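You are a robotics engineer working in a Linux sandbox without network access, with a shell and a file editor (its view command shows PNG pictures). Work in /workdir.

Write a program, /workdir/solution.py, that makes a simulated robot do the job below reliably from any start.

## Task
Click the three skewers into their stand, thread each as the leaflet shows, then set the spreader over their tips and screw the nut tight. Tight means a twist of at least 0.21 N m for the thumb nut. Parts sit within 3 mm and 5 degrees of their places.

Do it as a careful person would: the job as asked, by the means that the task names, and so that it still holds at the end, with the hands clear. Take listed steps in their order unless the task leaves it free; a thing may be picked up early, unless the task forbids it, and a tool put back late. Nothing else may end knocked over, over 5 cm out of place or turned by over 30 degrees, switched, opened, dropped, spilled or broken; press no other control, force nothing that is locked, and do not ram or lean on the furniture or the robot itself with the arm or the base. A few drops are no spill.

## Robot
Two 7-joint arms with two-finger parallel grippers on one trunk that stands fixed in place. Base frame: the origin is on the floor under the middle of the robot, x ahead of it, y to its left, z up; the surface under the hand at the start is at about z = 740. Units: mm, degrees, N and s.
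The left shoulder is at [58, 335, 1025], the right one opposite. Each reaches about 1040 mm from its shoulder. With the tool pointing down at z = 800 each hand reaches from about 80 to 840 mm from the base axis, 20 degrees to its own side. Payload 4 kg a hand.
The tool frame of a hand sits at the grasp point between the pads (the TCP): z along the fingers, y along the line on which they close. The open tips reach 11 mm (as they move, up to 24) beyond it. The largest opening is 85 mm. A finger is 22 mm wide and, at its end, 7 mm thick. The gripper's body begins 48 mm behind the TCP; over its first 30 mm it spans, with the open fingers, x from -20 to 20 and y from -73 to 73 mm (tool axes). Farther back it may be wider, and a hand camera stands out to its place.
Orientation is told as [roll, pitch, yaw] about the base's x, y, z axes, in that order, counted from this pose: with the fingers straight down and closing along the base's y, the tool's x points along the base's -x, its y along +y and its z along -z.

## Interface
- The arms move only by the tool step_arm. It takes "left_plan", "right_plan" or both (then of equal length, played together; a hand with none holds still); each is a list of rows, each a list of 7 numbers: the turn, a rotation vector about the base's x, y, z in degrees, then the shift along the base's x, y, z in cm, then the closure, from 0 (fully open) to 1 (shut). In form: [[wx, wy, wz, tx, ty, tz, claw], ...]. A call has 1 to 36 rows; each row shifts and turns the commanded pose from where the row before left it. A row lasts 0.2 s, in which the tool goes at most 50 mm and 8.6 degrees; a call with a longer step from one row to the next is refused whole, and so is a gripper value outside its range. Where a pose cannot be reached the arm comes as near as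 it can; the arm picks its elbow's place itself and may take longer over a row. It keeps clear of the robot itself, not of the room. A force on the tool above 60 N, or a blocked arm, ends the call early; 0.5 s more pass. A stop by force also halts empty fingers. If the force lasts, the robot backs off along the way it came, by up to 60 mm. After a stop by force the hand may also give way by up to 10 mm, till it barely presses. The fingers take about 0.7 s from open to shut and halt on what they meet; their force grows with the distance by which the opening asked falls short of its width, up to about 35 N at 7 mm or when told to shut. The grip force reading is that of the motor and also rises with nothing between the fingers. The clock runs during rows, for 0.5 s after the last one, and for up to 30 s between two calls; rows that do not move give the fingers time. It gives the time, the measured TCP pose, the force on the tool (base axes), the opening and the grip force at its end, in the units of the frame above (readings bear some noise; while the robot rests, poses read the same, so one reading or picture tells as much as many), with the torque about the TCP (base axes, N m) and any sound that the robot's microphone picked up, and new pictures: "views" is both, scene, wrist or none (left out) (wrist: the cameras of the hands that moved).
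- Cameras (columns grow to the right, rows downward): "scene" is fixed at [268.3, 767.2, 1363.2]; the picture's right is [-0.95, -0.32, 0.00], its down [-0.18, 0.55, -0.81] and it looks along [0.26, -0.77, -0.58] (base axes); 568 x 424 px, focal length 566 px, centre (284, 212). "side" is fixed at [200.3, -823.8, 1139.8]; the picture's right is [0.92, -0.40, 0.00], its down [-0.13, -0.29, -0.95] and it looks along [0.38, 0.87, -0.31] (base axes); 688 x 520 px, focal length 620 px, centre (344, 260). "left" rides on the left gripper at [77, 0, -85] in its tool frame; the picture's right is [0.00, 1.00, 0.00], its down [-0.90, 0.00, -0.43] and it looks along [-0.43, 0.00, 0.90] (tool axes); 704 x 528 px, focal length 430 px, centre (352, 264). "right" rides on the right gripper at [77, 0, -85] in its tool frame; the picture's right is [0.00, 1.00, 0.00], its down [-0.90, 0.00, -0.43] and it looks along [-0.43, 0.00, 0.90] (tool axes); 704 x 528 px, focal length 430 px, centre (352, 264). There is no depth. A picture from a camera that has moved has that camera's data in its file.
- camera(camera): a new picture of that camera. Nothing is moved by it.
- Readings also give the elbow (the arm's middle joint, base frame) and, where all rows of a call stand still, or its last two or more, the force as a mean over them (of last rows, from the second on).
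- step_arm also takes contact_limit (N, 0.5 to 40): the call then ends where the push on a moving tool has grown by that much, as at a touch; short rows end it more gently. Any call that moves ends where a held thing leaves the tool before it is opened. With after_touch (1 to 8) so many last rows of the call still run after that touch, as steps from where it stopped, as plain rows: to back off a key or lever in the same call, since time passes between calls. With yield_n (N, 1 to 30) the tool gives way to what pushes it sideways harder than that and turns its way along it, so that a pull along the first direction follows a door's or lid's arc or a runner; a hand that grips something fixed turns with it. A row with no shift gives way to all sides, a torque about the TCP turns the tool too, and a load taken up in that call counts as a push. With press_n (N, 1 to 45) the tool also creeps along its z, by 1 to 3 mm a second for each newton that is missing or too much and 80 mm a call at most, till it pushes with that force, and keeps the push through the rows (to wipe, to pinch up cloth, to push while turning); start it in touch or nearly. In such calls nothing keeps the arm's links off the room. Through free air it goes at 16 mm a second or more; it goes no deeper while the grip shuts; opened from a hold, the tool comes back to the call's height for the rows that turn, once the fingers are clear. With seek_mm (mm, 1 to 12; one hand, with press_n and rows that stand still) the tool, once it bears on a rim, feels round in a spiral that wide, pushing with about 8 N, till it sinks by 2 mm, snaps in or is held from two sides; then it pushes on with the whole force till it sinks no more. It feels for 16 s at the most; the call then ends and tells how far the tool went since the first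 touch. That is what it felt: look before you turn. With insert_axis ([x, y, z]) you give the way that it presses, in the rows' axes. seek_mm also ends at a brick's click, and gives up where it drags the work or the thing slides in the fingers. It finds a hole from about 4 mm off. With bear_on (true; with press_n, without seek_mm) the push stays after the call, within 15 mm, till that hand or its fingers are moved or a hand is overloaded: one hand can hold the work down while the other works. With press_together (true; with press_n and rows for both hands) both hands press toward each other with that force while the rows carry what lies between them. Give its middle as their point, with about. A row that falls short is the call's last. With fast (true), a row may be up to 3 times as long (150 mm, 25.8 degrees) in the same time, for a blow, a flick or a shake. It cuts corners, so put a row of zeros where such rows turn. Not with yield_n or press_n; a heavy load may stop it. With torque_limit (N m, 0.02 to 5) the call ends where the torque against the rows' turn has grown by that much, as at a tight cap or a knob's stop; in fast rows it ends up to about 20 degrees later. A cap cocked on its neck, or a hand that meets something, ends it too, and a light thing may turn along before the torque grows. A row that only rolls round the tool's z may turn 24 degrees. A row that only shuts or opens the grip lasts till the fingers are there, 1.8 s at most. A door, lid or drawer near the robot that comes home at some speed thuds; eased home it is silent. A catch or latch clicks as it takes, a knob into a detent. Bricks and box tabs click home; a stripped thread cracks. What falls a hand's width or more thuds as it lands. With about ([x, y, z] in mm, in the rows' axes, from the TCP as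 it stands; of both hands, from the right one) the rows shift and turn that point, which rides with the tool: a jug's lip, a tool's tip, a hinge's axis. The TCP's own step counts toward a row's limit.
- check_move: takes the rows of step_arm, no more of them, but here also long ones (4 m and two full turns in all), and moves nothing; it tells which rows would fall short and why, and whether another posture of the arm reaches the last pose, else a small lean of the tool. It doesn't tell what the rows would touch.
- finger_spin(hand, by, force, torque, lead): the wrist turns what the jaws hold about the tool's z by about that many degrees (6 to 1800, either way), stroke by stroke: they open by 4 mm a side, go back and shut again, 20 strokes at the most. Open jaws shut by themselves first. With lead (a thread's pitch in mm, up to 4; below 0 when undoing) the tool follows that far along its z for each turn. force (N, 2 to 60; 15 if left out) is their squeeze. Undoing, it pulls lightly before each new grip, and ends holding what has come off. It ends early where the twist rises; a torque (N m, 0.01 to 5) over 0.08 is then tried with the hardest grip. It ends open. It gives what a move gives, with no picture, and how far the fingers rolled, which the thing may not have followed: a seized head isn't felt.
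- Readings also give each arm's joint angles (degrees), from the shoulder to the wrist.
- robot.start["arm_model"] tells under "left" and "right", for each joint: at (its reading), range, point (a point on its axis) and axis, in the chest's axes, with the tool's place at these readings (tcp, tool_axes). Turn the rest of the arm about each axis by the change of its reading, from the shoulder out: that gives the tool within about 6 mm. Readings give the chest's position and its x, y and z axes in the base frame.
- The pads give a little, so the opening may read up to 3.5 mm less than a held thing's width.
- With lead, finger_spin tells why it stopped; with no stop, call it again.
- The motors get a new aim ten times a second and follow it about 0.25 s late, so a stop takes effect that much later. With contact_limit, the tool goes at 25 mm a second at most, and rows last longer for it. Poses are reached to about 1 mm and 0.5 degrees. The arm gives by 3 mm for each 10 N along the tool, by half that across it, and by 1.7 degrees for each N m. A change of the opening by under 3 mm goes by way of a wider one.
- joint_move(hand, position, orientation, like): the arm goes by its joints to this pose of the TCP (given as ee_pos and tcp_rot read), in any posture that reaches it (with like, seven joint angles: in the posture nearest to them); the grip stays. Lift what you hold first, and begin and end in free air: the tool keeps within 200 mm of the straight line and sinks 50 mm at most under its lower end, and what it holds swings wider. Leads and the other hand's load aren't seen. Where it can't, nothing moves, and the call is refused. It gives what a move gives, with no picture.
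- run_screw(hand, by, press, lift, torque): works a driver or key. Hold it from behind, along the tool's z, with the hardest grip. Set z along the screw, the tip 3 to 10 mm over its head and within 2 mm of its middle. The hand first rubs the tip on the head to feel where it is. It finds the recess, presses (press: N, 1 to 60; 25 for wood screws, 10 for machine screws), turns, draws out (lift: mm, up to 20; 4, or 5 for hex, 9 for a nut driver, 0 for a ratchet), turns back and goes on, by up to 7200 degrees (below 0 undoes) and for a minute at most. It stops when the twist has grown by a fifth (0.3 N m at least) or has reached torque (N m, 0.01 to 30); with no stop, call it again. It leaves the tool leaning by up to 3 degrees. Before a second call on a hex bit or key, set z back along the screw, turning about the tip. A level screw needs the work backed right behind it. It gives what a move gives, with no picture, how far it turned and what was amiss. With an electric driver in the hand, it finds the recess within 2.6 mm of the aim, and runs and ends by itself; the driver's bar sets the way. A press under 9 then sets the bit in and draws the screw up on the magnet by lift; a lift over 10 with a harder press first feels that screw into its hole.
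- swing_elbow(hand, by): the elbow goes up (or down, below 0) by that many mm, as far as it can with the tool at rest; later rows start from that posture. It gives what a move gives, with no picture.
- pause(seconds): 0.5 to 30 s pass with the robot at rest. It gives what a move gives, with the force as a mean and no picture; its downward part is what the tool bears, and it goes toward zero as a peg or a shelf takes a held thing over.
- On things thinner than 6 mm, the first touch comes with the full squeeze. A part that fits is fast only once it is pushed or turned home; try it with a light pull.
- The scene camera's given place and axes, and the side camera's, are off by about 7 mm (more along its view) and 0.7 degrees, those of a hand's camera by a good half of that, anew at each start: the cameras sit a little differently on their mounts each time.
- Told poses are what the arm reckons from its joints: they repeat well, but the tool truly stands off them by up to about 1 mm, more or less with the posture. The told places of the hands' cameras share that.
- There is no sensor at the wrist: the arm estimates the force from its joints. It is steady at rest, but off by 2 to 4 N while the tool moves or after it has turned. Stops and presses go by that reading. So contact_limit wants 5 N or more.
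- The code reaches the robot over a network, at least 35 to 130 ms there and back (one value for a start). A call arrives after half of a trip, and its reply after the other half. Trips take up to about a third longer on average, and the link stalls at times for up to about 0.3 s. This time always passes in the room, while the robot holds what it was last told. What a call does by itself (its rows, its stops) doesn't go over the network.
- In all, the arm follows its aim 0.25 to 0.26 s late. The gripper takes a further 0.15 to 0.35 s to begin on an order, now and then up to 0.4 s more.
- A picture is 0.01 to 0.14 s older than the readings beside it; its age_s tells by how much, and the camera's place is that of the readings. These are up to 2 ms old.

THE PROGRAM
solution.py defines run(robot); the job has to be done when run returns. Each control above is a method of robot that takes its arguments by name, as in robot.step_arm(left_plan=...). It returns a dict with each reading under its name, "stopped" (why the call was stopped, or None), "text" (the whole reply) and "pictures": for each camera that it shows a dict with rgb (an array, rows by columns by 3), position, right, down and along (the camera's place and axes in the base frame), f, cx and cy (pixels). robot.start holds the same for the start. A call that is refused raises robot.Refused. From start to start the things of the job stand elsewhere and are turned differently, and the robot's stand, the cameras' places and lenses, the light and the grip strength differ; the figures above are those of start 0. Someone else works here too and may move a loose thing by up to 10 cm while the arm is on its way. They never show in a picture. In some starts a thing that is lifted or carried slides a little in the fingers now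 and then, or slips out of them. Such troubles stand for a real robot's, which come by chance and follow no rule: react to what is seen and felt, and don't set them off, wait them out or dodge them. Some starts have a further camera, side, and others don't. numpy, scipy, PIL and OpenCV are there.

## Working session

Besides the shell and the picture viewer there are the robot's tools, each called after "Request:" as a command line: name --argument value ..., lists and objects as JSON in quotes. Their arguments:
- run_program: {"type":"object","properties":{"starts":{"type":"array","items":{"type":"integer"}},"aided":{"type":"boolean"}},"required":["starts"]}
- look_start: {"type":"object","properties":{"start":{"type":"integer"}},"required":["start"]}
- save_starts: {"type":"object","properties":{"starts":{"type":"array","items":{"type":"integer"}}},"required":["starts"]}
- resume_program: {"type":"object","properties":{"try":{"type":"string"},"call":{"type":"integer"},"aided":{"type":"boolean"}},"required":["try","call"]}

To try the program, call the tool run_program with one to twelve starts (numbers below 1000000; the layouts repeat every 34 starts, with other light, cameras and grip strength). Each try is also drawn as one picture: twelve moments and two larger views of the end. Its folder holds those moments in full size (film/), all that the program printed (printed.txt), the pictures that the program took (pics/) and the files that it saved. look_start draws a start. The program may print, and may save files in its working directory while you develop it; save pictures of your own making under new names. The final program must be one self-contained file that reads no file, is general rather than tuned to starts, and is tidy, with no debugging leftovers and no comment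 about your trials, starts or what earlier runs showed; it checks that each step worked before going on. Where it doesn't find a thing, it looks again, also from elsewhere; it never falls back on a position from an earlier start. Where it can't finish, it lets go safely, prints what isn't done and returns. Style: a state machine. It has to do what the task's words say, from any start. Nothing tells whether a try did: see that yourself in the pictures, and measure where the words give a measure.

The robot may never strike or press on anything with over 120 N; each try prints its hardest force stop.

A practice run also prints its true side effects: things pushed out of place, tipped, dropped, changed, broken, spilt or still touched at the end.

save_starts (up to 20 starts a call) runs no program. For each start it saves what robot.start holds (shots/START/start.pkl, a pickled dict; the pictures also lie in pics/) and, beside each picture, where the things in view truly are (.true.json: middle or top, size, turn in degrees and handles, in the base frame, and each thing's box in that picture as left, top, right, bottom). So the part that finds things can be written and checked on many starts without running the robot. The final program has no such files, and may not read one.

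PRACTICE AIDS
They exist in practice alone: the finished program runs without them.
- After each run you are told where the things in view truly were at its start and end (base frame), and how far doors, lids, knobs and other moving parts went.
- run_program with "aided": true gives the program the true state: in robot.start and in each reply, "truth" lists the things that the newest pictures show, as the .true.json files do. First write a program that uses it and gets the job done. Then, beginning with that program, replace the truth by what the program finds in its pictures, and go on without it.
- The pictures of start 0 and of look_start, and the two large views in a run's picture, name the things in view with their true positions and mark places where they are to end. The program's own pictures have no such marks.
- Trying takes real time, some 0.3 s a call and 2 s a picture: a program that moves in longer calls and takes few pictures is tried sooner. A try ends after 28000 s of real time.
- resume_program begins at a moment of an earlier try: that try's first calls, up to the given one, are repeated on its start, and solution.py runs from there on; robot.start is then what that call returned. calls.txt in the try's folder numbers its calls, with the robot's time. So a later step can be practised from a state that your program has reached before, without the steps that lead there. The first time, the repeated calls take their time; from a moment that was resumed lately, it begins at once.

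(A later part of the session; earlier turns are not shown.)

View /workdir/view/a.png

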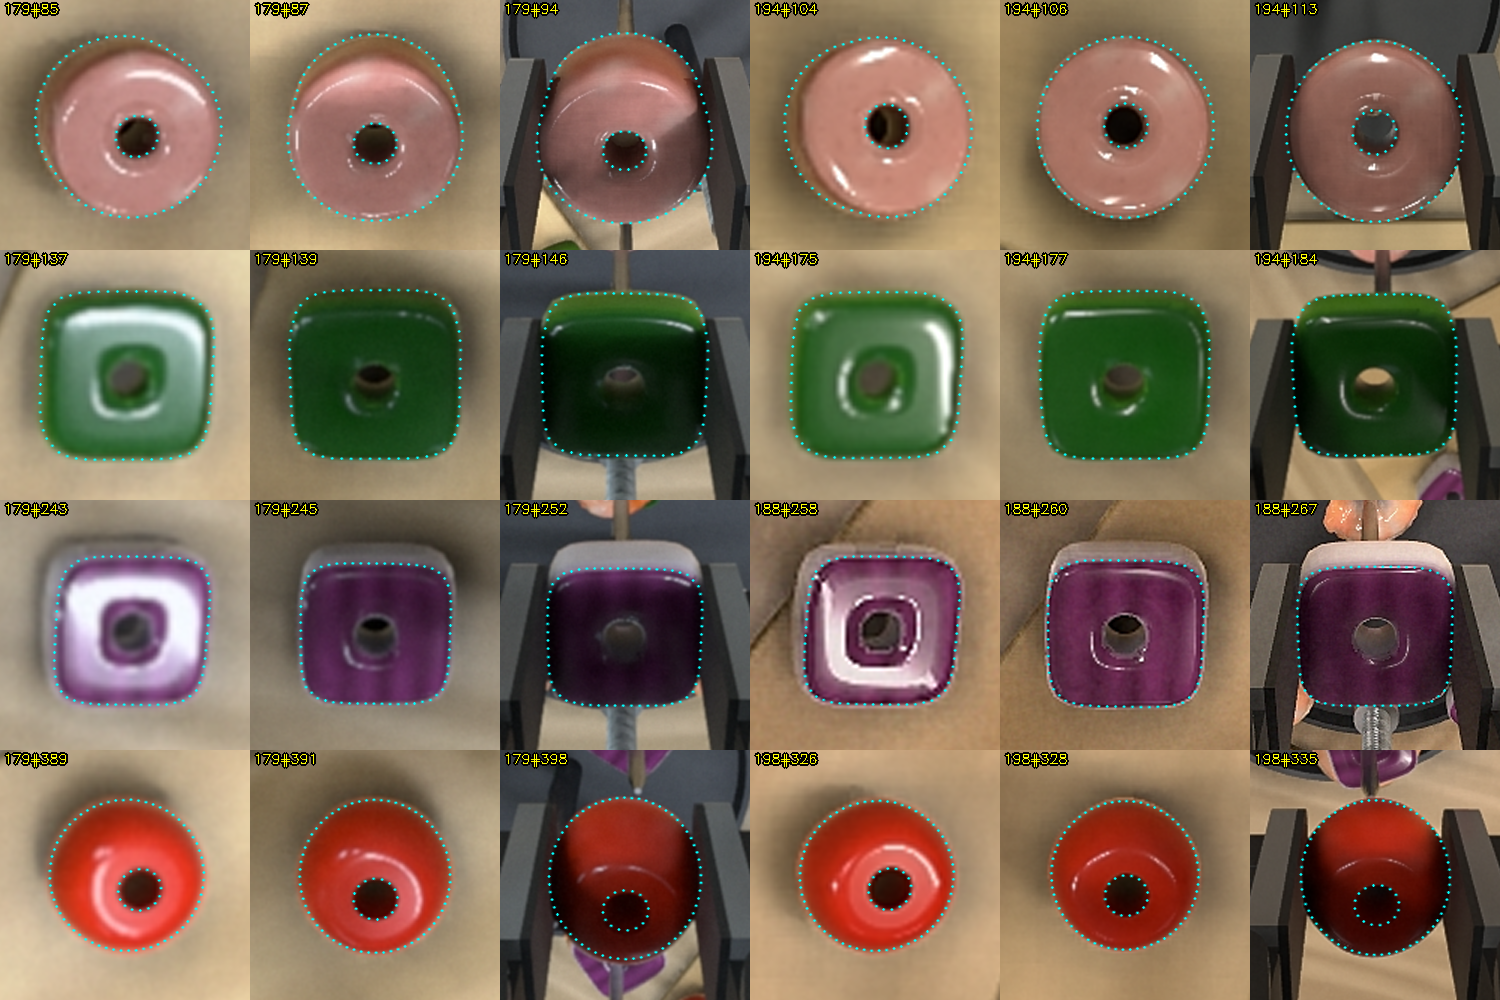

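```bash
cd /workdir && ls && wc -l src/*.py && cat build.sh && cat src/p1.py src/p2.py
```

```text
build.sh
dev
pics
runs
shots
solution.py
src
src_v0
start0
view
  107 src/p1.py
  234 src/p2.py
  436 src/p3.py
  182 src/p4.py
  121 src/p5.py
  334 src/p6.py
 1414 total
cd /workdir; cat src/p[0-9]*.py > dev/sol.py
if [ "$1" = dev ]; then cat dev/sol.py dev/devtail.py > solution.py; fi
if [ "$1" = final ]; then cp dev/sol.py solution.py; fi
"""Assembles the skewer stand: three skewers, five layers of food, the spreader and the thumb nut.

Everything is found with the two hand cameras by fitting the parts' outlines to the pictures.
Units are mm, degrees and N, in the robot's base frame.
"""
import collections
import contextlib
import copy
import functools
import itertools
from dataclasses import dataclass, field

import cv2
import numpy as np
from scipy import ndimage
from scipy.spatial.transform import Rotation

TABLE = 740.0
UP = np.array([0.0, 0.0, 1.0])
SIDES = {"left": 1, "right": -1}


# ---------------------------------------------------------------- geometry

def unit(v):
    return v / (np.linalg.norm(v, axis=-1, keepdims=True) + 1e-12)


def wrap(angle, period=360.0):
    return (angle + period / 2) % period - period / 2


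def azimuth(v):
    return np.degrees(np.arctan2(v[1], v[0]))


def toward(angle):
    """Level unit vectors at the given azimuths."""
    a = np.radians(angle)
    return np.stack([np.cos(a), np.sin(a), 0 * a], -1)


def turn(rotvec):
    return Rotation.from_rotvec(rotvec, degrees=True).as_matrix()


def rotvec_of(matrix):
    return Rotation.from_matrix(matrix).as_rotvec(degrees=True)


def angle_between(a, b):
    return np.degrees(np.arctan2(np.linalg.norm(np.cross(a, b)), np.dot(a, b)))


def swing(a, b):
    """The shortest rotation that takes direction a to direction b."""
    return turn(unit(np.cross(a, b)) * angle_between(a, b))


def apart(a, b):
    """Level distance between two points."""
    return float(np.hypot(a[0] - b[0], a[1] - b[1]))


def at_height(point, z):
    return np.array([point[0], point[1], z], float)


def attitude(heading, tilt):
    """Tool axes with the fingers down, leaning by tilt toward heading, the camera on that side."""
    return turn(UP * heading) @ turn([0, -tilt, 0]) @ np.diag([1.0, -1.0, -1.0])


class Frame:
    """A rigid pose: axes R (as columns) and origin p. Called on local points, it places them."""

    def __init__(self, R, p):
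        self.R, self.p = np.array(R, float), np.array(p, float)

    def __call__(self, points):
        return np.asarray(points) @ self.R.T + self.p

    def __matmul__(self, other):
        return Frame(self.R @ other.R, self(other.p))

    def __add__(self, shift):
        return Frame(self.R, self.p + shift)

    def inverse(self):
        return Frame(self.R.T, -self.R.T @ self.p)

    @property
    def axis(self):
        return self.R[:, 2]

    @property
    def yaw(self):
        return azimuth(self.R[:, 0])

    @property
    def lean(self):
        """Angle between the z axis and the plumb line, whichever end is up."""
        return 90 - abs(90 - angle_between(self.axis, UP))


def upright(point, yaw=0.0):
    return Frame(turn(UP * yaw), point)


# ---------------------------------------------------------------- the hand's shape

def fingertip(opening):
    """How far the finger ends lie beyond the TCP; they swing forward as they close."""
    return np.sqrt(57.5 ** 2 - (opening / 2 - 5.6) ** 2) - 33.0


def finger_boxes(opening):
    """Both fingers and their links as boxes (x range, y range, z range) in the tool frame."""
    y, z = opening / 2, fingertip(opening)
    one = [(11, y, y + 7.5, z - 37.5, z - 3), (8, y, y + 7.5, z - 3, z), (8, y + 7, y + 14, z - 40, z - 8),
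           (20, y + 1, y + 16, -62, z - 38), (14, y + 14, y + 33, -62, z - 43)]
    return [((-x, x), (s * y0, s * y1), (z0, z1)) for x, y0, y1, z0, z1 in one for s in (1, -1)]


# ---------------------------------------------------------------- pictures

WOOD = np.exp([0.18, 0.0, -0.26])    # the colour to which each camera's table wood is balanced
WOOD_HUE = (WOOD[0] - 1) / (1 - WOOD[2])
LIGHT, RED, YELLOW = range(3)


@dataclass
class Camera:
    mount: Frame
    gain: np.ndarray = field(default_factory=lambda: np.ones(3))


class View:
    """A hand camera's picture as three layers: light, red (zero on wood and greys) and yellow."""

    def __init__(self, picture, camera, tool, opening):
        self.rgb = np.asarray(picture["rgb"])
        self.f, self.centre = picture["f"], np.array([picture["cx"], picture["cy"]]) - 0.5
        self.camera, self.tool, self.opening = camera, tool, opening
        self.develop()

    def develop(self):
        self.frame = self.tool @ self.camera.mount
        self.eye = self.frame.p
        r, g, b = (self.rgb * self.camera.gain).astype(np.float32).transpose(2, 0, 1)
        red = r - g - WOOD_HUE * (g - b)
        red = np.where(self.rgb[..., 0] > 247, np.maximum(red, 0), red)
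        red[self.rgb[..., 1] > 247] = 0
        self.layers = cv2.GaussianBlur(np.dstack([(r + g + b) / 3, red, g - b]).astype(np.float32), (0, 0), 0.7)
        self.free = np.ones(self.rgb.shape[:2], np.uint8)
        for box in finger_boxes(self.opening):
            self.hide(self.tool(list(itertools.product(*box))))

    def hide(self, vertices):
        """Leaves out of account what a convex body covers."""
        hull = cv2.convexHull(np.int32(self.project(vertices).clip(-5000, 5000)))
        cv2.polylines(cv2.fillConvexPoly(self.free, hull, 0), [hull], True, 0, 6)

    def depth(self, points):
        return (np.asarray(points) - self.eye) @ self.frame.axis

    def project(self, points):
        local = (np.asarray(points) - self.eye) @ self.frame.R
        return self.centre + self.f * local[..., :2] / np.maximum(local[..., 2:], 1.0)

    def sample(self, pixels, image=None):
        pixels = np.float32(np.clip(pixels, -9, 9999))
        return cv2.remap(self.layers if image is None else image, pixels[..., 0], pixels[..., 1],
                         cv2.INTER_LINEAR, borderMode=cv2.BORDER_REPLICATE)

    def shows(self, points):
        """Which points fall inside the picture and are not hidden."""
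        u, v = np.moveaxis(np.rint(self.project(points)).astype(int), -1, 0)
        rows, columns = self.free.shape
        inside = (u > 2) & (u < columns - 3) & (v > 2) & (v < rows - 3)
        return inside & (self.free[v.clip(0, rows - 1), u.clip(0, columns - 1)] > 0)

    def colours(self, points):
        """Light, and red and yellow as shares of it, at a grid of points."""
        values = self.sample(self.project(points))
        values[..., 1:] /= values[..., :1] + 20
        return values


# ---------------------------------------------------------------- fitting outlines to pictures

# How the layers change on crossing an edge inward, scaled so that a clear edge scores 1 or more.
CUES = {"dark": (-36, 0, 0), "bright": (36, 0, 0), "red": (0, 75, 0), "green": (0, -45, 0),
        "yellow": (-15, 0, 70), "any": (28, 30, 40)}


@dataclass
class Fit:
    pose: Frame
    supports: list    # per view, the share of the visible outline that lies on an edge
    spread: np.ndarray    # standard errors of the shift and the turn

    @property
    def support(self):
        return float(np.mean(self.supports))


def trace(view, points, tangents, cue, reach):
    """Looks across an outline, reach mm to both sides, for the picture's edge.

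    Seen from the camera, an outline runs anticlockwise round its inside. Gives the outward
    normals, the edge's offsets along them, its strengths and the size of a pixel.
    """
    normals = unit(np.cross(points - view.eye, tangents))
    pixels = view.project(points)
    along = unit(view.project(points + 0.1 * tangents) - pixels)
    across = np.stack([-along[:, 1], along[:, 0]], 1)
    size = 0.1 / np.maximum(((view.project(points + 0.1 * normals) - pixels) * across).sum(1), 1e-3)
    width = np.maximum(reach / size, 1.5)[:, None]
    half = int(2 * min(width.max(), 60)) + 3
    steps = np.arange(-half, half + 1) / 2
    profile = view.sample(pixels[:, None] + steps[:, None] * across[:, None])
    profile /= profile[..., :1].mean(1, keepdims=True) + 30
    change, steps = (profile[:, :-2] - profile[:, 2:]) * CUES[cue], steps[1:-1]
    score = np.linalg.norm(change, axis=2) if cue == "any" else change.sum(2)
    peak = (score[:, 1:-1] >= score[:, :-2]) & (score[:, 1:-1] > score[:, 2:]) & (abs(steps[1:-1]) <= width)
    rated = peak * np.sqrt(score[:, 1:-1].clip(0)) * np.exp(-(steps[1:-1] / width) ** 2)
    rows, best = np.arange(len(points)), rated.argmax(1)
    before, top, after = score[rows, best], score[rows, best + 1], score[rows, best + 2]
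    offset = steps[best + 1] + 0.25 * (after - before) / np.maximum(2 * top - before - after, 1e-6)
    found = rated[rows, best] > 0
    return normals, np.where(found, offset * size, 0), np.where(found, top, 0), size


def fit(views, outline, start, freedom, reaches=(5, 4, 2.5, 1.5, 1, 0.6), axes=np.eye(3)):
    """The pose near start at which the outline lies best on the edges of all views.

    outline(eye) lists (points, tangents, cue) in the part's frame. freedom is the expected
    error of start: three shifts and three turns, along the given axes.
    """
    scaled = np.kron(np.eye(2), axes) / freedom
    pose, stiffness = start, scaled @ scaled.T
    for reach in reaches:
        found = []
        for index, view in enumerate(views):
            for points, tangents, cue in outline(pose.inverse()(view.eye)):
                points, tangents = pose(points), tangents @ pose.R.T
                seen = view.shows(points)
                if seen.any():
                    normals, *edge = trace(view, points[seen], tangents[seen], cue, reach)
                    levers = np.radians(np.cross(points[seen] - pose.p, normals))
                    found.append(np.column_stack([normals, levers, *edge, np.full(len(normals), index)]))
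        if not found:
            return Fit(pose, [0.0] * len(views), np.array(freedom, float))
        table = np.vstack(found)
        slopes, (offset, strength, size, source) = table[:, :6], table[:, 6:].T
        gone, step = np.r_[pose.p - start.p, rotvec_of(pose.R @ start.R.T)], np.zeros(6)
        for tolerance in (1.0, 0.5, 0.3, 0.3):
            miss = (offset - slopes @ step) / np.maximum(tolerance * reach, 0.6 * size)
            weight = strength.clip(0, 1) ** 2 / (1 + miss ** 2) ** 2 / (size ** 2 + 0.05)
            normal = slopes.T @ (slopes * weight[:, None]) + stiffness
            step = np.linalg.solve(normal, slopes.T @ (weight * offset) - stiffness @ gone)
        pose = Frame(turn(step[3:]) @ pose.R, pose.p + step[:3])
    on_edge = (2 * strength - 1).clip(0, 1) * np.exp(-((offset - slopes @ step) / (0.5 + size)) ** 2)
    supports = [on_edge[source == i].sum() / max((source == i).sum(), 12) for i in range(len(views))]
    return Fit(pose, supports, np.sqrt(np.diag(np.linalg.inv(normal))))


def best_fit(views, outline, starts, freedom, reach=5.0, axes=np.eye(3)):
    """Tries several starts roughly and refines the most promising ones."""
    rough = [fit(views, outline, s, freedom, (reach, 0.6 * reach, 1.5), axes) for s in starts]
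    rough.sort(key=lambda f: -f.support)
    fine = [fit(views, outline, f.pose, freedom, (2, 1.2, 0.7), axes) for f in rough[:2]]
    return max(fine, key=lambda f: f.support)


def line(a, b, count):
    points = np.linspace(a, b, count)
    return points, np.tile(unit(points[-1] - points[0]), (count, 1))


def loop(points):
    return points, unit(np.roll(points, -1, 0) - np.roll(points, 1, 0))


def circle(centre, radius, count=24):
    return loop(np.asarray(centre) + radius * toward(np.arange(count) * 360 / count))


def join(curves, cue):
    return np.vstack([c[0] for c in curves]), np.vstack([c[1] for c in curves]), cue


def silhouette(vertices, eye, count=64):
    """The outline of a convex body as seen from eye."""
    axes = swing(UP, unit(eye - vertices.mean(0)))
    local = (vertices - eye) @ axes
    flat = 1000 * local[:, :2] / -local[:, 2:]
    order = cv2.convexHull(np.float32(flat), returnPoints=False)[:, 0]
    order = np.append(order, order[0])
    way = np.r_[0, np.cumsum(np.linalg.norm(np.diff(flat[order], axis=0), axis=1))]
    stations = np.arange(count) * way[-1] / count
    return loop(np.column_stack([np.interp(stations, way, c) for c in vertices[order].T]))


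# ---------------------------------------------------------------- calibration

def pad_outline(opening):
    """The edges of the two finger pads that a hand's own camera sees, in the tool frame."""
    y, z = opening / 2, fingertip(opening)
    dark = [((-11, y, z - 35), (-11, y, z - 7)), ((-5, y, z), (5, y, z)),
            ((9.5, y + 1.5, z - 1.7), (9.5, y + 5.5, z - 1.7))]
    bright = [((11, y + 1.4, z - 36), (11, y + 1.4, z - 6)), ((11, y + 6.5, z - 16), (11, y + 6.5, z - 36)),
              ((11, y + 6, z - 37.5), (11, y + 2, z - 37.5))]
    mirror = np.array([1, -1, 1])
    edges = [join([line(*ends, 14) for a, b in lines for ends in ((b, a), (mirror * a, mirror * b))], cue)
             for lines, cue in ((dark, "dark"), (bright, "bright"))]
    return lambda eye: edges


def calibrate(camera, views):
    """Balances a camera's colours on the table and finds its true mount from the open fingers."""
    pixels = np.vstack([cv2.blur(v.rgb, (3, 3))[::4, ::4].reshape(-1, 3) for v in views]).astype(float)
    pixels = pixels[(pixels[:, 1] > 80) & (pixels.max(1) < 245) & (pixels[:, 0] > 1.12 * pixels[:, 2])]
    camera.gain = WOOD / np.median(pixels / pixels[:, 1:2], 0)
    from_tool = [copy.copy(v) for v in views]
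    for view in from_tool:
        view.tool = upright(np.zeros(3))
        view.develop()
        view.free[:] = 1
    outline = pad_outline(views[0].opening)
    starts = [upright(camera.mount.R @ shift) for shift in itertools.product((-7, 0, 7), repeat=3)]
    rough = max((fit(from_tool, outline, s, [9, 9, 9, 0.05, 0.05, 0.05], (7, 5, 3, 2, 1, 0.5)) for s in starts),
                key=lambda f: f.support)
    best = fit(from_tool, outline, rough.pose, [9, 9, 9, 2, 2, 2], (0.8, 0.5, 0.3, 0.3))
    if best.support < 0.7:
        return False
    camera.mount = best.pose.inverse() @ camera.mount
    for view in views:
        view.develop()
    return True
```

```bash
cd /workdir && cat src/p3.py
```

```text
# ---------------------------------------------------------------- the parts

AROUND = np.arange(0.0, 360.0, 10.0)
SOCKETS = 52 * toward(np.array([0.0, 120.0, 240.0]))    # in the frame of the stand, and of the spreader
SOCKET_TOP, SOCKET_FLOOR, SHOULDER, STUD_TOP = 28.0, 7.5, 128.0, 155.0
SKEWER_LENGTH, SKEWER_POINT = 129.0, 13.0
SKEWER_TIP = SOCKET_FLOOR + SKEWER_LENGTH
BLOCK_HOLES = np.array([[-42.0, 0, 14], [0, 0, 14], [42, 0, 14]])
BLOCK_DEPTH = 24.0


def body(section, profile):
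    """Vertices of a solid: the section's radii, drawn in by each (inset, height) of the profile."""
    radii = np.broadcast_to(section, AROUND.shape)
    return np.vstack([(radii - inset)[:, None] * toward(AROUND) + UP * z for inset, z in profile])


def rounded(height, radius):
    return [(radius * (1 - np.cos(a)), side * (height / 2 - radius + radius * np.sin(a)))
            for a in np.radians([0, 20, 40, 65, 90]) for side in (1, -1)]


def squircle(half):
    return half / (abs(toward(AROUND)) ** 4.8).sum(1) ** (1 / 4.8)


def facing(curve, eye):
    """A level loop drawn on a part's top, moved to its underside when the eye is there."""
    points, tangents = curve
    return (points, tangents) if eye[2] > 0 else (points * [1, 1, -1], -tangents)


def solid_outline(vertices, cue, hole=None):
    """A convex part's silhouette and, given its (radius, height), the mouth of its hole."""
    def outline(eye):
        edges = [(*silhouette(vertices, eye), cue)]
        if hole and abs(unit(eye)[2]) > 0.4:
            edges.append((*facing(circle(UP * hole[1], hole[0], 16), eye), "dark"))
        return edges
    return outline


def flanks(foot, radius, low, high, eye, count):
    """Both edges of an upright round rod between two heights."""
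    side = radius * unit(np.cross(UP, eye - foot))
    return [line(foot + side + low * UP, foot + side + high * UP, count),
            line(foot - side + high * UP, foot - side + low * UP, count)]


def shaft_outline(low, high):
    """The stretch of a skewer between two heights over its middle."""
    return lambda eye: [join(flanks(np.zeros(3), 2.5, low, high, eye, 36), "any")]


def nut_outline(eye):
    return [join([facing(circle(UP * 8, 13.6, 40), eye), facing(circle(UP * 8, 4.1), eye)], "any")]


def block_outline(eye):
    return [(*silhouette(BLOCK_BODY, eye, 40), "any"), (*silhouette(BLOCK_BODY[1::2], eye, 40), "any"),
            join([circle(hole, 3.2, 10) for hole in BLOCK_HOLES], "dark")]


def spreader_outline(eye):
    curves = [circle(UP * 7.5, 11.0), circle(UP * 7.5, 4.15, 12)]
    for ring in SOCKETS:
        out, level = unit(ring), UP * -3.7
        side = 4.3 * np.cross(UP, out)
        rim = circle(ring + level, 8.5)
        clear = (rim[0] - ring) @ out > -6
        curves += [(rim[0][clear], rim[1][clear]), circle(ring + level, 3.3, 10),
                   line(18 * out - side + level, 42 * out - side + level, 8),
                   line(42 * out + side + level, 18 * out + side + level, 8)]
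    return [join(curves, "any")]


def stand_outline(done):
    """The stand after these steps: dish, post, uncovered sockets and the skewers above their food."""
    levels = {step.socket: step.seat.p[2] + step.kind.height / 2 for step in done if step.kind in LAYERS}
    bare = [circle(SOCKETS[i] + UP * SOCKET_TOP, 9.3) for i in range(3) if i not in levels]

    def outline(eye):
        rods = flanks(np.zeros(3), 6.5, 30, SHOULDER - 3, eye, 12)
        for socket in (step.socket for step in done if step.kind is SKEWER):
            rods += flanks(SOCKETS[socket], 2.5, levels.get(socket, SOCKET_TOP) + 2, SKEWER_TIP - SKEWER_POINT, eye, 10)
        return [(*silhouette(DISH, eye, 140), "dark"), join(rods, "dark")] + [join([c], "bright") for c in bare]
    return outline


@dataclass(eq=False)
class Kind:
    """A kind of loose part, described about its middle with its hole along z."""
    name: str
    width: float    # between the pads
    height: float
    period: float    # the turn about z after which it looks the same; 0 for a round part
    shape: np.ndarray
    outline: object
    colour: object = None    # tells from (light, red, yellow) where the part may be
    mark: tuple = (11, 26)    # radius of its coloured patch, and of a ring that is clear of that colour
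    mark_at: tuple = (0, 0, 0)
    bites: tuple = ()    # how far the pads may reach below its middle, best first


DISH = np.vstack([circle(UP * z, 85, 120)[0] for z in (0.5, 14)])
STAND_PARTS = [body(6.5, [(0, 6), (0, SHOULDER)]), body(4, [(0, SHOULDER), (0, STUD_TOP)])] + [
    body(9.5, [(0, 6), (0, SOCKET_TOP)]) + socket for socket in SOCKETS]
BLOCK_BODY = np.array(list(itertools.product((-62, 62), (-24, 24), (-14, 14))), float)
SAUSAGE_BODY = body(16.3, rounded(21, 2.8))
PEPPER_BODY = body(squircle(15.7), rounded(10, 2.3))
ONION_SKIN = body(squircle(14.2), [(0, 5.5)])
TOMATO_BODY = body(14.3, [(4.3 * (z / 12) ** 2 + 0.4 * (z / 12) ** 4, z) for z in range(-12, 13, 2)])
SHRIMP_CURL = [21.1, 21.3, 21.7, 22.0, 21.6, 20.9, 20.7, 20.3, 20.0, 19.4, 18.8, 17.8, 16.8, 15.6, 14.5, 13.6, 14.5, 20.5]
SHRIMP_BODY = body(np.interp(AROUND - 4.5, AROUND[::2], SHRIMP_CURL, period=360), rounded(8.2, 4.1))
SPREADER_BODY = np.vstack([body(12, [(0, 7.5)])] + [body(8.5, [(0, -7.5)]) + ring for ring in SOCKETS])

SAUSAGE = Kind("sausage", 33.5, 21, 0, SAUSAGE_BODY, solid_outline(SAUSAGE_BODY, "red", (3.95, 9.7)),
               lambda l, r, y: (r > 0.07) & (r < 0.5) & (y < 0.14) & (y > -0.02), bites=(8.5, 6, 3.5))
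PEPPER = Kind("pepper", 32, 10, 90, PEPPER_BODY, solid_outline(PEPPER_BODY, "green"),
              lambda l, r, y: (r < -0.05) & (r < -y), bites=(4.6, 3.2, 1.8, 0))
SHRIMP = Kind("shrimp", 40, 13, 360, SHRIMP_BODY * [1, 1, 1.6], solid_outline(SHRIMP_BODY, "red", (4.3, 0.5)),
              lambda l, r, y: (r > 0.15) & (r < 0.85) & (y > 0.2), (4.5, 24), (2.5, -8.5, 0), bites=(7.1, 5.7, 4.4, 3))
ONION = Kind("onion", 30, 13, 90, body(squircle(15), rounded(13, 2)), solid_outline(ONION_SKIN, "red"),
             lambda l, r, y: (r > 0.1) & (y < -0.03), bites=(5.6, 4, 2.5, 1))
TOMATO = Kind("tomato", 28.4, 24, 0, TOMATO_BODY, solid_outline(TOMATO_BODY, "red", (3.9, 11.9)),
              lambda l, r, y: (r > 0.75) & (y > 0.1), bites=(9, 7, 5))
NUT = Kind("nut", 28.9, 16, 0, body(14.3, [(0, 8), (0, -8)]), nut_outline,
           lambda l, r, y: (y > 0.4) & (r > -0.9 * y) & (r < 0.15), bites=(3.5, 1.5))
SPREADER = Kind("spreader", 24, 15, 120, SPREADER_BODY, spreader_outline,
                lambda l, r, y: (abs(r) < 0.08) & (y < 0.12), (10, 28), bites=(2, 0.5))
BLOCK = Kind("block", 44, 28, 180, BLOCK_BODY, block_outline,
             lambda l, r, y: (r > 0.03) & (r < 0.25) & (y > 0.2), (45, 85))
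SKEWER = Kind("skewer", 4.8, SKEWER_LENGTH, 0, body(2.5, [(0, z) for z in np.linspace(-64.5, 64.5, 9)]),
              shaft_outline(-63, 50), bites=(0, -10, -20))
LAYERS = (SAUSAGE, PEPPER, SHRIMP, ONION, TOMATO)    # the leaflet's order, from the bottom up


@dataclass(eq=False)
class Thing:
    kind: Kind
    pose: Frame
    support: float = 1.0

    @property
    def vertices(self):
        return self.pose(self.kind.shape)


@dataclass(eq=False)
class Step:
    kind: Kind
    seat: Frame    # where the part is to end, in the frame of the stand
    socket: int = None


def list_steps():
    steps = [Step(SKEWER, upright(SOCKETS[i] + UP * (SKEWER_TIP - SKEWER_LENGTH / 2)), i) for i in range(3)]
    level = SOCKET_TOP
    for kind in LAYERS:
        steps += [Step(kind, upright(SOCKETS[i] + UP * (level + kind.height / 2), 120 * i - 90), i) for i in range(3)]
        level += kind.height
    return steps + [Step(SPREADER, upright(UP * (SHOULDER + SPREADER.height / 2))),
                    Step(NUT, upright(UP * (SHOULDER + SPREADER.height + NUT.height / 2)))]


STEPS = list_steps()


# ---------------------------------------------------------------- finding things on the table

CELL = 1.5
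CORNER = np.array([180.0, -620.0])
GRID = np.dstack([*np.meshgrid(np.arange(CORNER[0], 1040, CELL), np.arange(CORNER[1], 620, CELL), indexing="ij")])
GRID = np.dstack([GRID, np.full(GRID.shape[:2], TABLE)])
BOARD, DISH_FLOOR = 6.0, 6.0


def cells(points):
    index = np.rint((np.asarray(points)[..., :2] - CORNER) / CELL).astype(int)
    return index[..., 0].clip(0, GRID.shape[0] - 1), index[..., 1].clip(0, GRID.shape[1] - 1)


def disc(radius, hollow=0.0):
    span = np.arange(-int(radius / CELL), int(radius / CELL) + 1) * CELL
    distance = np.hypot(*np.meshgrid(span, span))
    return np.uint8((distance <= radius) & (distance >= hollow))


def share(mask, kernel):
    return cv2.filter2D(np.float32(mask), -1, np.float32(kernel / kernel.sum()))


def regions(mask, opening, least_area):
    """Contours of the mask's large patches, once everything thinner than the opening is gone."""
    mask = cv2.morphologyEx(np.uint8(mask), cv2.MORPH_OPEN, disc(opening / 2))
    contours = cv2.findContours(mask, cv2.RETR_EXTERNAL, cv2.CHAIN_APPROX_NONE)[0]
    return [c for c in contours if cv2.contourArea(c) * CELL ** 2 > least_area]


def filled(polygon):
    return cv2.fillPoly(np.zeros(GRID.shape[:2], np.uint8), [np.int32(np.rint(polygon))], 1) > 0


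def mosaic(views):
    """The table from above as (light, red, yellow), and where it was seen."""
    total, weights = 0, 1e-30
    for view in views:
        ground = GRID + UP * BOARD
        burnt = view.sample(view.project(ground), view.rgb).max(2) > 247
        nearness = np.exp(-np.linalg.norm(GRID[..., :2] - view.eye[:2], axis=2) / 40)
        weight = (view.shows(ground) * nearness * np.where(burnt, 0.003, 1))[..., None]
        total, weights = total + view.colours(ground) * weight, weights + weight
    return cv2.GaussianBlur(total / weights, (0, 0), 0.7).transpose(2, 0, 1), weights[..., 0] > 1e-20


def find_boards(views, red, yellow):
    """Corners of the cutting boards, whose wood is yellower than the table's."""
    corners = np.array([[150, 57, 0], [-150, 57, 0], [-150, -57, 0], [150, -57, 0]], float)
    edges = [join([line(a, b, 30) for a, b in zip(corners, np.roll(corners, -1, 0))], "yellow")]
    wood = (yellow > 0.15) & (yellow < 0.37) & (abs(red + 0.04) < 0.07)
    evidence = np.float32(wood * ((yellow - np.median(yellow[wood]) - 0.03) / 0.02).clip(-1, 1))[::2, ::2]
    span = np.arange(-60, 61) * 2 * CELL
    offsets = np.dstack([*np.meshgrid(span, span, indexing="ij"), np.zeros((121, 121))])
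    scores = []
    for yaw in range(0, 180, 3):
        beyond = (abs(offsets @ turn(UP * yaw)) - corners[0])[..., :2].max(2)
        scores.append(share(evidence, beyond < 0) - 0.5 * share(evidence, (beyond > 0) & (beyond < 12)))
    scores, boards = np.array(scores), []
    while scores.max() > 0.4 and len(boards) < 2:
        k, i, j = np.unravel_index(scores.argmax(), scores.shape)
        start = upright(GRID[2 * i, 2 * j] + UP * BOARD, 3 * k)
        boards.append(fit(views, lambda eye: edges, start, [4, 4, 0.01, 0.01, 0.01, 2]).pose(corners))
        scores[:, (abs(start.inverse()(GRID[::2, ::2])) - 1.8 * corners[0])[..., :2].max(2) < 0] = 0
    return boards


def within(point, radius):
    return np.linalg.norm(GRID[..., :2] - point[:2], axis=2) < radius


def find_stand(views, done, yaw=0.0):
    """The stand's pose, by way of its dark dish; None if the views do not show it."""
    (light, red, yellow), seen = mosaic(views)
    dark = seen & (light < 0.62 * np.median(light[seen])) & (abs(yellow) < 0.1) & (abs(red) < 0.15)
    roundness = share(dark, disc(82)) - share(dark, disc(105, 90))
    dish = GRID[np.unravel_index(roundness.argmax(), seen.shape)]
    views = sorted(views, key=lambda v: apart(v.eye, dish) - 500 * v.shows(DISH + dish).mean())[:1]
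    starts = [upright(dish, yaw + change) for change in range(-60, 60, 8)]
    found = best_fit(views, stand_outline(done), starts, [8, 8, 0.3, 0.05, 0.05, 10], 7)
    return found.pose if found.support > 0.5 else None


class Terrain:
    """Heights over the table of what is not handled: boards, tray, cloth, leaflets and the like."""

    def __init__(self, views, dish):
        (_, red, yellow), seen = mosaic(views)
        self.boards, self.clutter = np.zeros((2, *seen.shape), np.float32)
        self.foreign = ~seen
        for corners in find_boards(views, red, yellow):
            self.boards[filled((corners[:, 1::-1] - CORNER[::-1]) / CELL)] = BOARD
        elsewhere = seen & ~within(dish, 95)
        for contour in regions(elsewhere & (red > 0.35), 8, 4000):
            self.foreign |= filled(contour)
            self.clutter[filled(contour)] = 30
        for contour in regions(elsewhere & (yellow < 0.125) & (abs(red) < 0.06), 8, 4500):
            patch = filled(cv2.convexHull(contour))
            inside = ndimage.distance_transform_edt(patch) * CELL
            behind = GRID[..., 0] - GRID[..., 0][patch].min()
            stands_up = GRID[..., 0][patch].min() > dish[0] + 100
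            self.clutter[patch] = (8 + 1.8 * behind if stands_up else np.where(inside > 12, 32, 8))[patch]
            self.foreign |= patch
        self.place_dish(dish)

    def place_dish(self, dish):
        self.ground = np.maximum(self.boards, np.float32(DISH_FLOOR * within(dish, 85)))
        rim = np.float32(14 * (within(dish, 86) & ~within(dish, 78)))
        self.heights = np.maximum.reduce([self.ground, rim, self.clutter * self.foreign])


def resting_poses(kind, point, tumbled=False):
    """Poses to try for a part whose coloured patch is seen at point."""
    yaws = np.arange(0, kind.period, 15 if kind in (SPREADER, BLOCK) else 30) if kind.period else [0]
    turns = [turn(UP * yaw) for yaw in yaws]
    if tumbled and kind in (SAUSAGE, TOMATO, NUT):
        turns += [turn(toward(a) * lean) for lean, step in ((22, 60), (55, 45), (88, 45)) for a in range(0, 360, step)]
    if tumbled and kind is SHRIMP:
        turns += [R @ turn([0, 180, 0]) for R in turns]
    slack = (-9, 0, 9) if kind is BLOCK else (0,)
    return [Frame(R, point - R @ kind.mark_at + s * R[:, 0]) for R in turns for s in slack]


def spot(view, kinds, terrain, allowed):
    """The parts of these kinds that a view shows within the allowed cells."""
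    rows, columns = np.nonzero(allowed[::8, ::8] & view.shows(GRID[::8, ::8]))
    if not len(rows):
        return []
    window = tuple(slice(max(8 * i.min() - 60, 0), 8 * i.max() + 60) for i in (rows, columns))
    level = GRID[window] + UP * 14
    seen, colours = view.shows(level), view.colours(level).transpose(2, 0, 1)
    things = []
    for kind in kinds:
        mask = seen & kind.colour(*colours)
        score = share(mask, disc(kind.mark[0])) - share(mask, disc(kind.mark[1] + 5, kind.mark[1]))
        score = cv2.GaussianBlur(score, (0, 0), 2)
        peaks = (score > 0.3) & (score == ndimage.maximum_filter(score, 21)) & allowed[window]
        for point in level[peaks][np.argsort(-score[peaks])[:12]]:
            height = TABLE + terrain.ground[cells(point)] + kind.height / 2
            point = view.eye + (point - view.eye) * (height - view.eye[2]) / (point[2] - view.eye[2])
            found = best_fit([view], kind.outline, resting_poses(kind, point), [6, 6, 0.4, 1, 1, 20], 8 if kind is BLOCK else 5)
            if found.support < 0.75 and kind in LAYERS + (NUT,):
                tipped = best_fit([view], kind.outline, resting_poses(kind, point, True), [6, 6, 1, 15, 15, 20])
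                found = tipped if tipped.support > found.support + 0.08 else found
            if found.support > 0.55 and view.shows(found.pose(kind.shape)).mean() > 0.8:
                things.append(Thing(kind, found.pose, found.support))
    return things


def distinct(things):
    """Keeps the clearest sighting of each spot."""
    kept = []
    for thing in sorted(things, key=lambda t: -t.support):
        if all(apart(thing.pose.p, other.pose.p) > 20 for other in kept):
            kept.append(thing)
    return kept


def measure(views, thing, terrain):
    """A loose part's exact pose from close views, the last of which counts most; None if it is not there."""
    kind, pose = thing.kind, thing.pose
    beneath = terrain.heights[cells(pose(1.2 * kind.shape))]
    if kind is not BLOCK and (np.ptp(beneath) > 2 or pose.lean > 10 or thing.support < 0.75):
        level = swing(pose.axis, UP) @ pose.R
        starts = [pose] + [Frame(turn(toward(a) * 16) @ level, pose.p) for a in range(0, 360, 90)]
        if pose.lean > 35 or thing.support < 0.75:
            starts += resting_poses(kind, pose(kind.mark_at), tumbled=True)
        pose = best_fit(views, kind.outline, starts, [5, 5, 4, 12, 12, 15], 4).pose
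    if pose.lean < (3 if kind is SPREADER else 7):
        near = terrain.ground[cells(circle(pose.p, 5, 8)[0])]
        height = TABLE + near[abs(pose.p[2] - kind.height / 2 - TABLE - near).argmin()] + kind.height / 2
        height = height if pose.p[2] < height + 4 else pose.p[2]
        pose = Frame(swing(pose.axis, UP * np.sign(pose.axis[2])) @ pose.R, at_height(pose.p, height))
    found = fit(views[-1:], kind.outline, pose, [3, 3, 0.01, 0.01, 0.01, 10], (4, 3, 2, 1, 0.6))
    return found.pose if found.support > 0.45 else None


def measure_held(view, thing):
    """A part's exact pose between the fingers, where it may have slid or swung; None if it is not seen."""
    kind, pose = thing.kind, thing.pose
    across = unit(np.cross(view.tool.R[:, 1], pose.axis))
    axes = np.column_stack([across, np.cross(pose.axis, across), pose.axis])
    twists = (0, -20, 20) if kind in (SHRIMP, SPREADER) else (0,)
    starts = [Frame(turn(pose.axis * twist) @ pose.R, pose.p) for twist in twists]
    kept = best_fit([view], kind.outline, starts, [3, 1, 0.02, 0.02, 0.02, 8], 4, axes)
    starts = [Frame(turn(axes[:, 1] * pitch) @ kept.pose.R, kept.pose.p - UP * sag)
              for pitch in (0, -25, 25) for sag in (0, 6)]
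    slid = best_fit([view], kind.outline, starts, [4, 1, 4, 0.02, 12, 8], 4, axes)
    found = slid if slid.support > kept.support + 0.1 else kept
    return found.pose if found.support > 0.3 else None


class Scene:
    """What is known of the table: the terrain, the stand with the steps done, and the loose parts."""

    def __init__(self, terrain, stand):
        self.terrain, self.stand = terrain, stand
        self.done, self.loose = [], []
        self.block, self.full_holes = None, list(BLOCK_HOLES)

    def things(self):
        if self.block is None:
            return self.loose
        rise = UP * (SKEWER_LENGTH / 2 - BLOCK_DEPTH)
        skewers = [Thing(SKEWER, upright(self.block.pose(hole) + rise)) for hole in self.full_holes]
        return self.loose + [self.block] + skewers

    def assembly(self):
        return [self.stand(part) for part in STAND_PARTS + [step.seat(step.kind.shape) for step in self.done]]

    def solids(self, but=None):
        """The vertices of every part that stands on the terrain."""
        others = [t for t in self.things() if not (but and t.kind is but.kind and apart(t.pose.p, but.pose.p) < 5)]
        return self.assembly() + [thing.vertices for thing in others]

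    def remove(self, thing):
        if thing in self.loose:
            self.loose.remove(thing)
        elif thing.kind is SKEWER:
            self.full_holes = [hole for hole in self.full_holes if apart(self.block.pose(hole), thing.pose.p) > 15]

    def review(self, views, area):
        """Replaces what is remembered of an area by what the views show there."""
        allowed, seen = area & ~self.terrain.foreign, []
        for view in views:
            for part in self.assembly():
                view.hide(part)
            seen += spot(view, LAYERS + (NUT, SPREADER, BLOCK), self.terrain, allowed)
            self.loose = [t for t in self.loose if not (area[cells(t.vertices)] & view.shows(t.vertices)).all()]
        self.loose = [old for old in self.loose if all(apart(old.pose.p, new.pose.p) > 20 for new in seen)]
        self.loose += distinct(thing for thing in seen if thing.kind is not BLOCK)
        for block in distinct(thing for thing in seen if thing.kind is BLOCK)[:1]:
            if self.block and abs(wrap(block.pose.yaw - self.block.pose.yaw)) > 90:
                block.pose = upright(block.pose.p, block.pose.yaw + 180)
            self.block = block

    def sight_stand(self, view):
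        return fit([view], stand_outline(self.done), self.stand, [4, 4, 0.3, 0.02, 0.02, 3])

    def track_stand(self, view):
        """Follows the stand, which is loose on the table. Tells whether the view shows it."""
        found = self.sight_stand(view)
        pose = found.pose if found.support > 0.45 else find_stand([view], self.done, self.stand.yaw)
        if pose:
            self.stand = upright(at_height(pose.p, TABLE), pose.yaw)
            self.terrain.place_dish(pose.p)
        return pose is not None


def measure_skewer(view, scene, pose, tool):
    """A held skewer's pose from the other hand's view, which is tied to the stand; None if it is not seen."""
    stand = scene.sight_stand(view)
    offset = at_height(stand.pose.p - scene.stand.p, 0)
    across = unit(np.cross(tool.R[:, 1], pose.axis))
    axes = np.column_stack([across, np.cross(pose.axis, across), pose.axis])
    pads = pose.inverse()(tool([0, 0, 24]))[2]
    pivot = pose([0, 0, pads]) + offset
    starts = [Frame(R, pivot + across * shift - pads * R[:, 2])
              for R in (turn(axes[:, 1] * lean) @ pose.R for lean in (0, -4, 4)) for shift in (0, -4, 4)]
    found = best_fit([view], shaft_outline(-62, pads - 12), starts, [5, 0.01, 0.01, 0.01, 4, 0.01], 2.5, axes)
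    return found.pose + -offset if min(found.support, stand.support) > 0.4 else None


def is_seated(view, scene, step):
    return True
```

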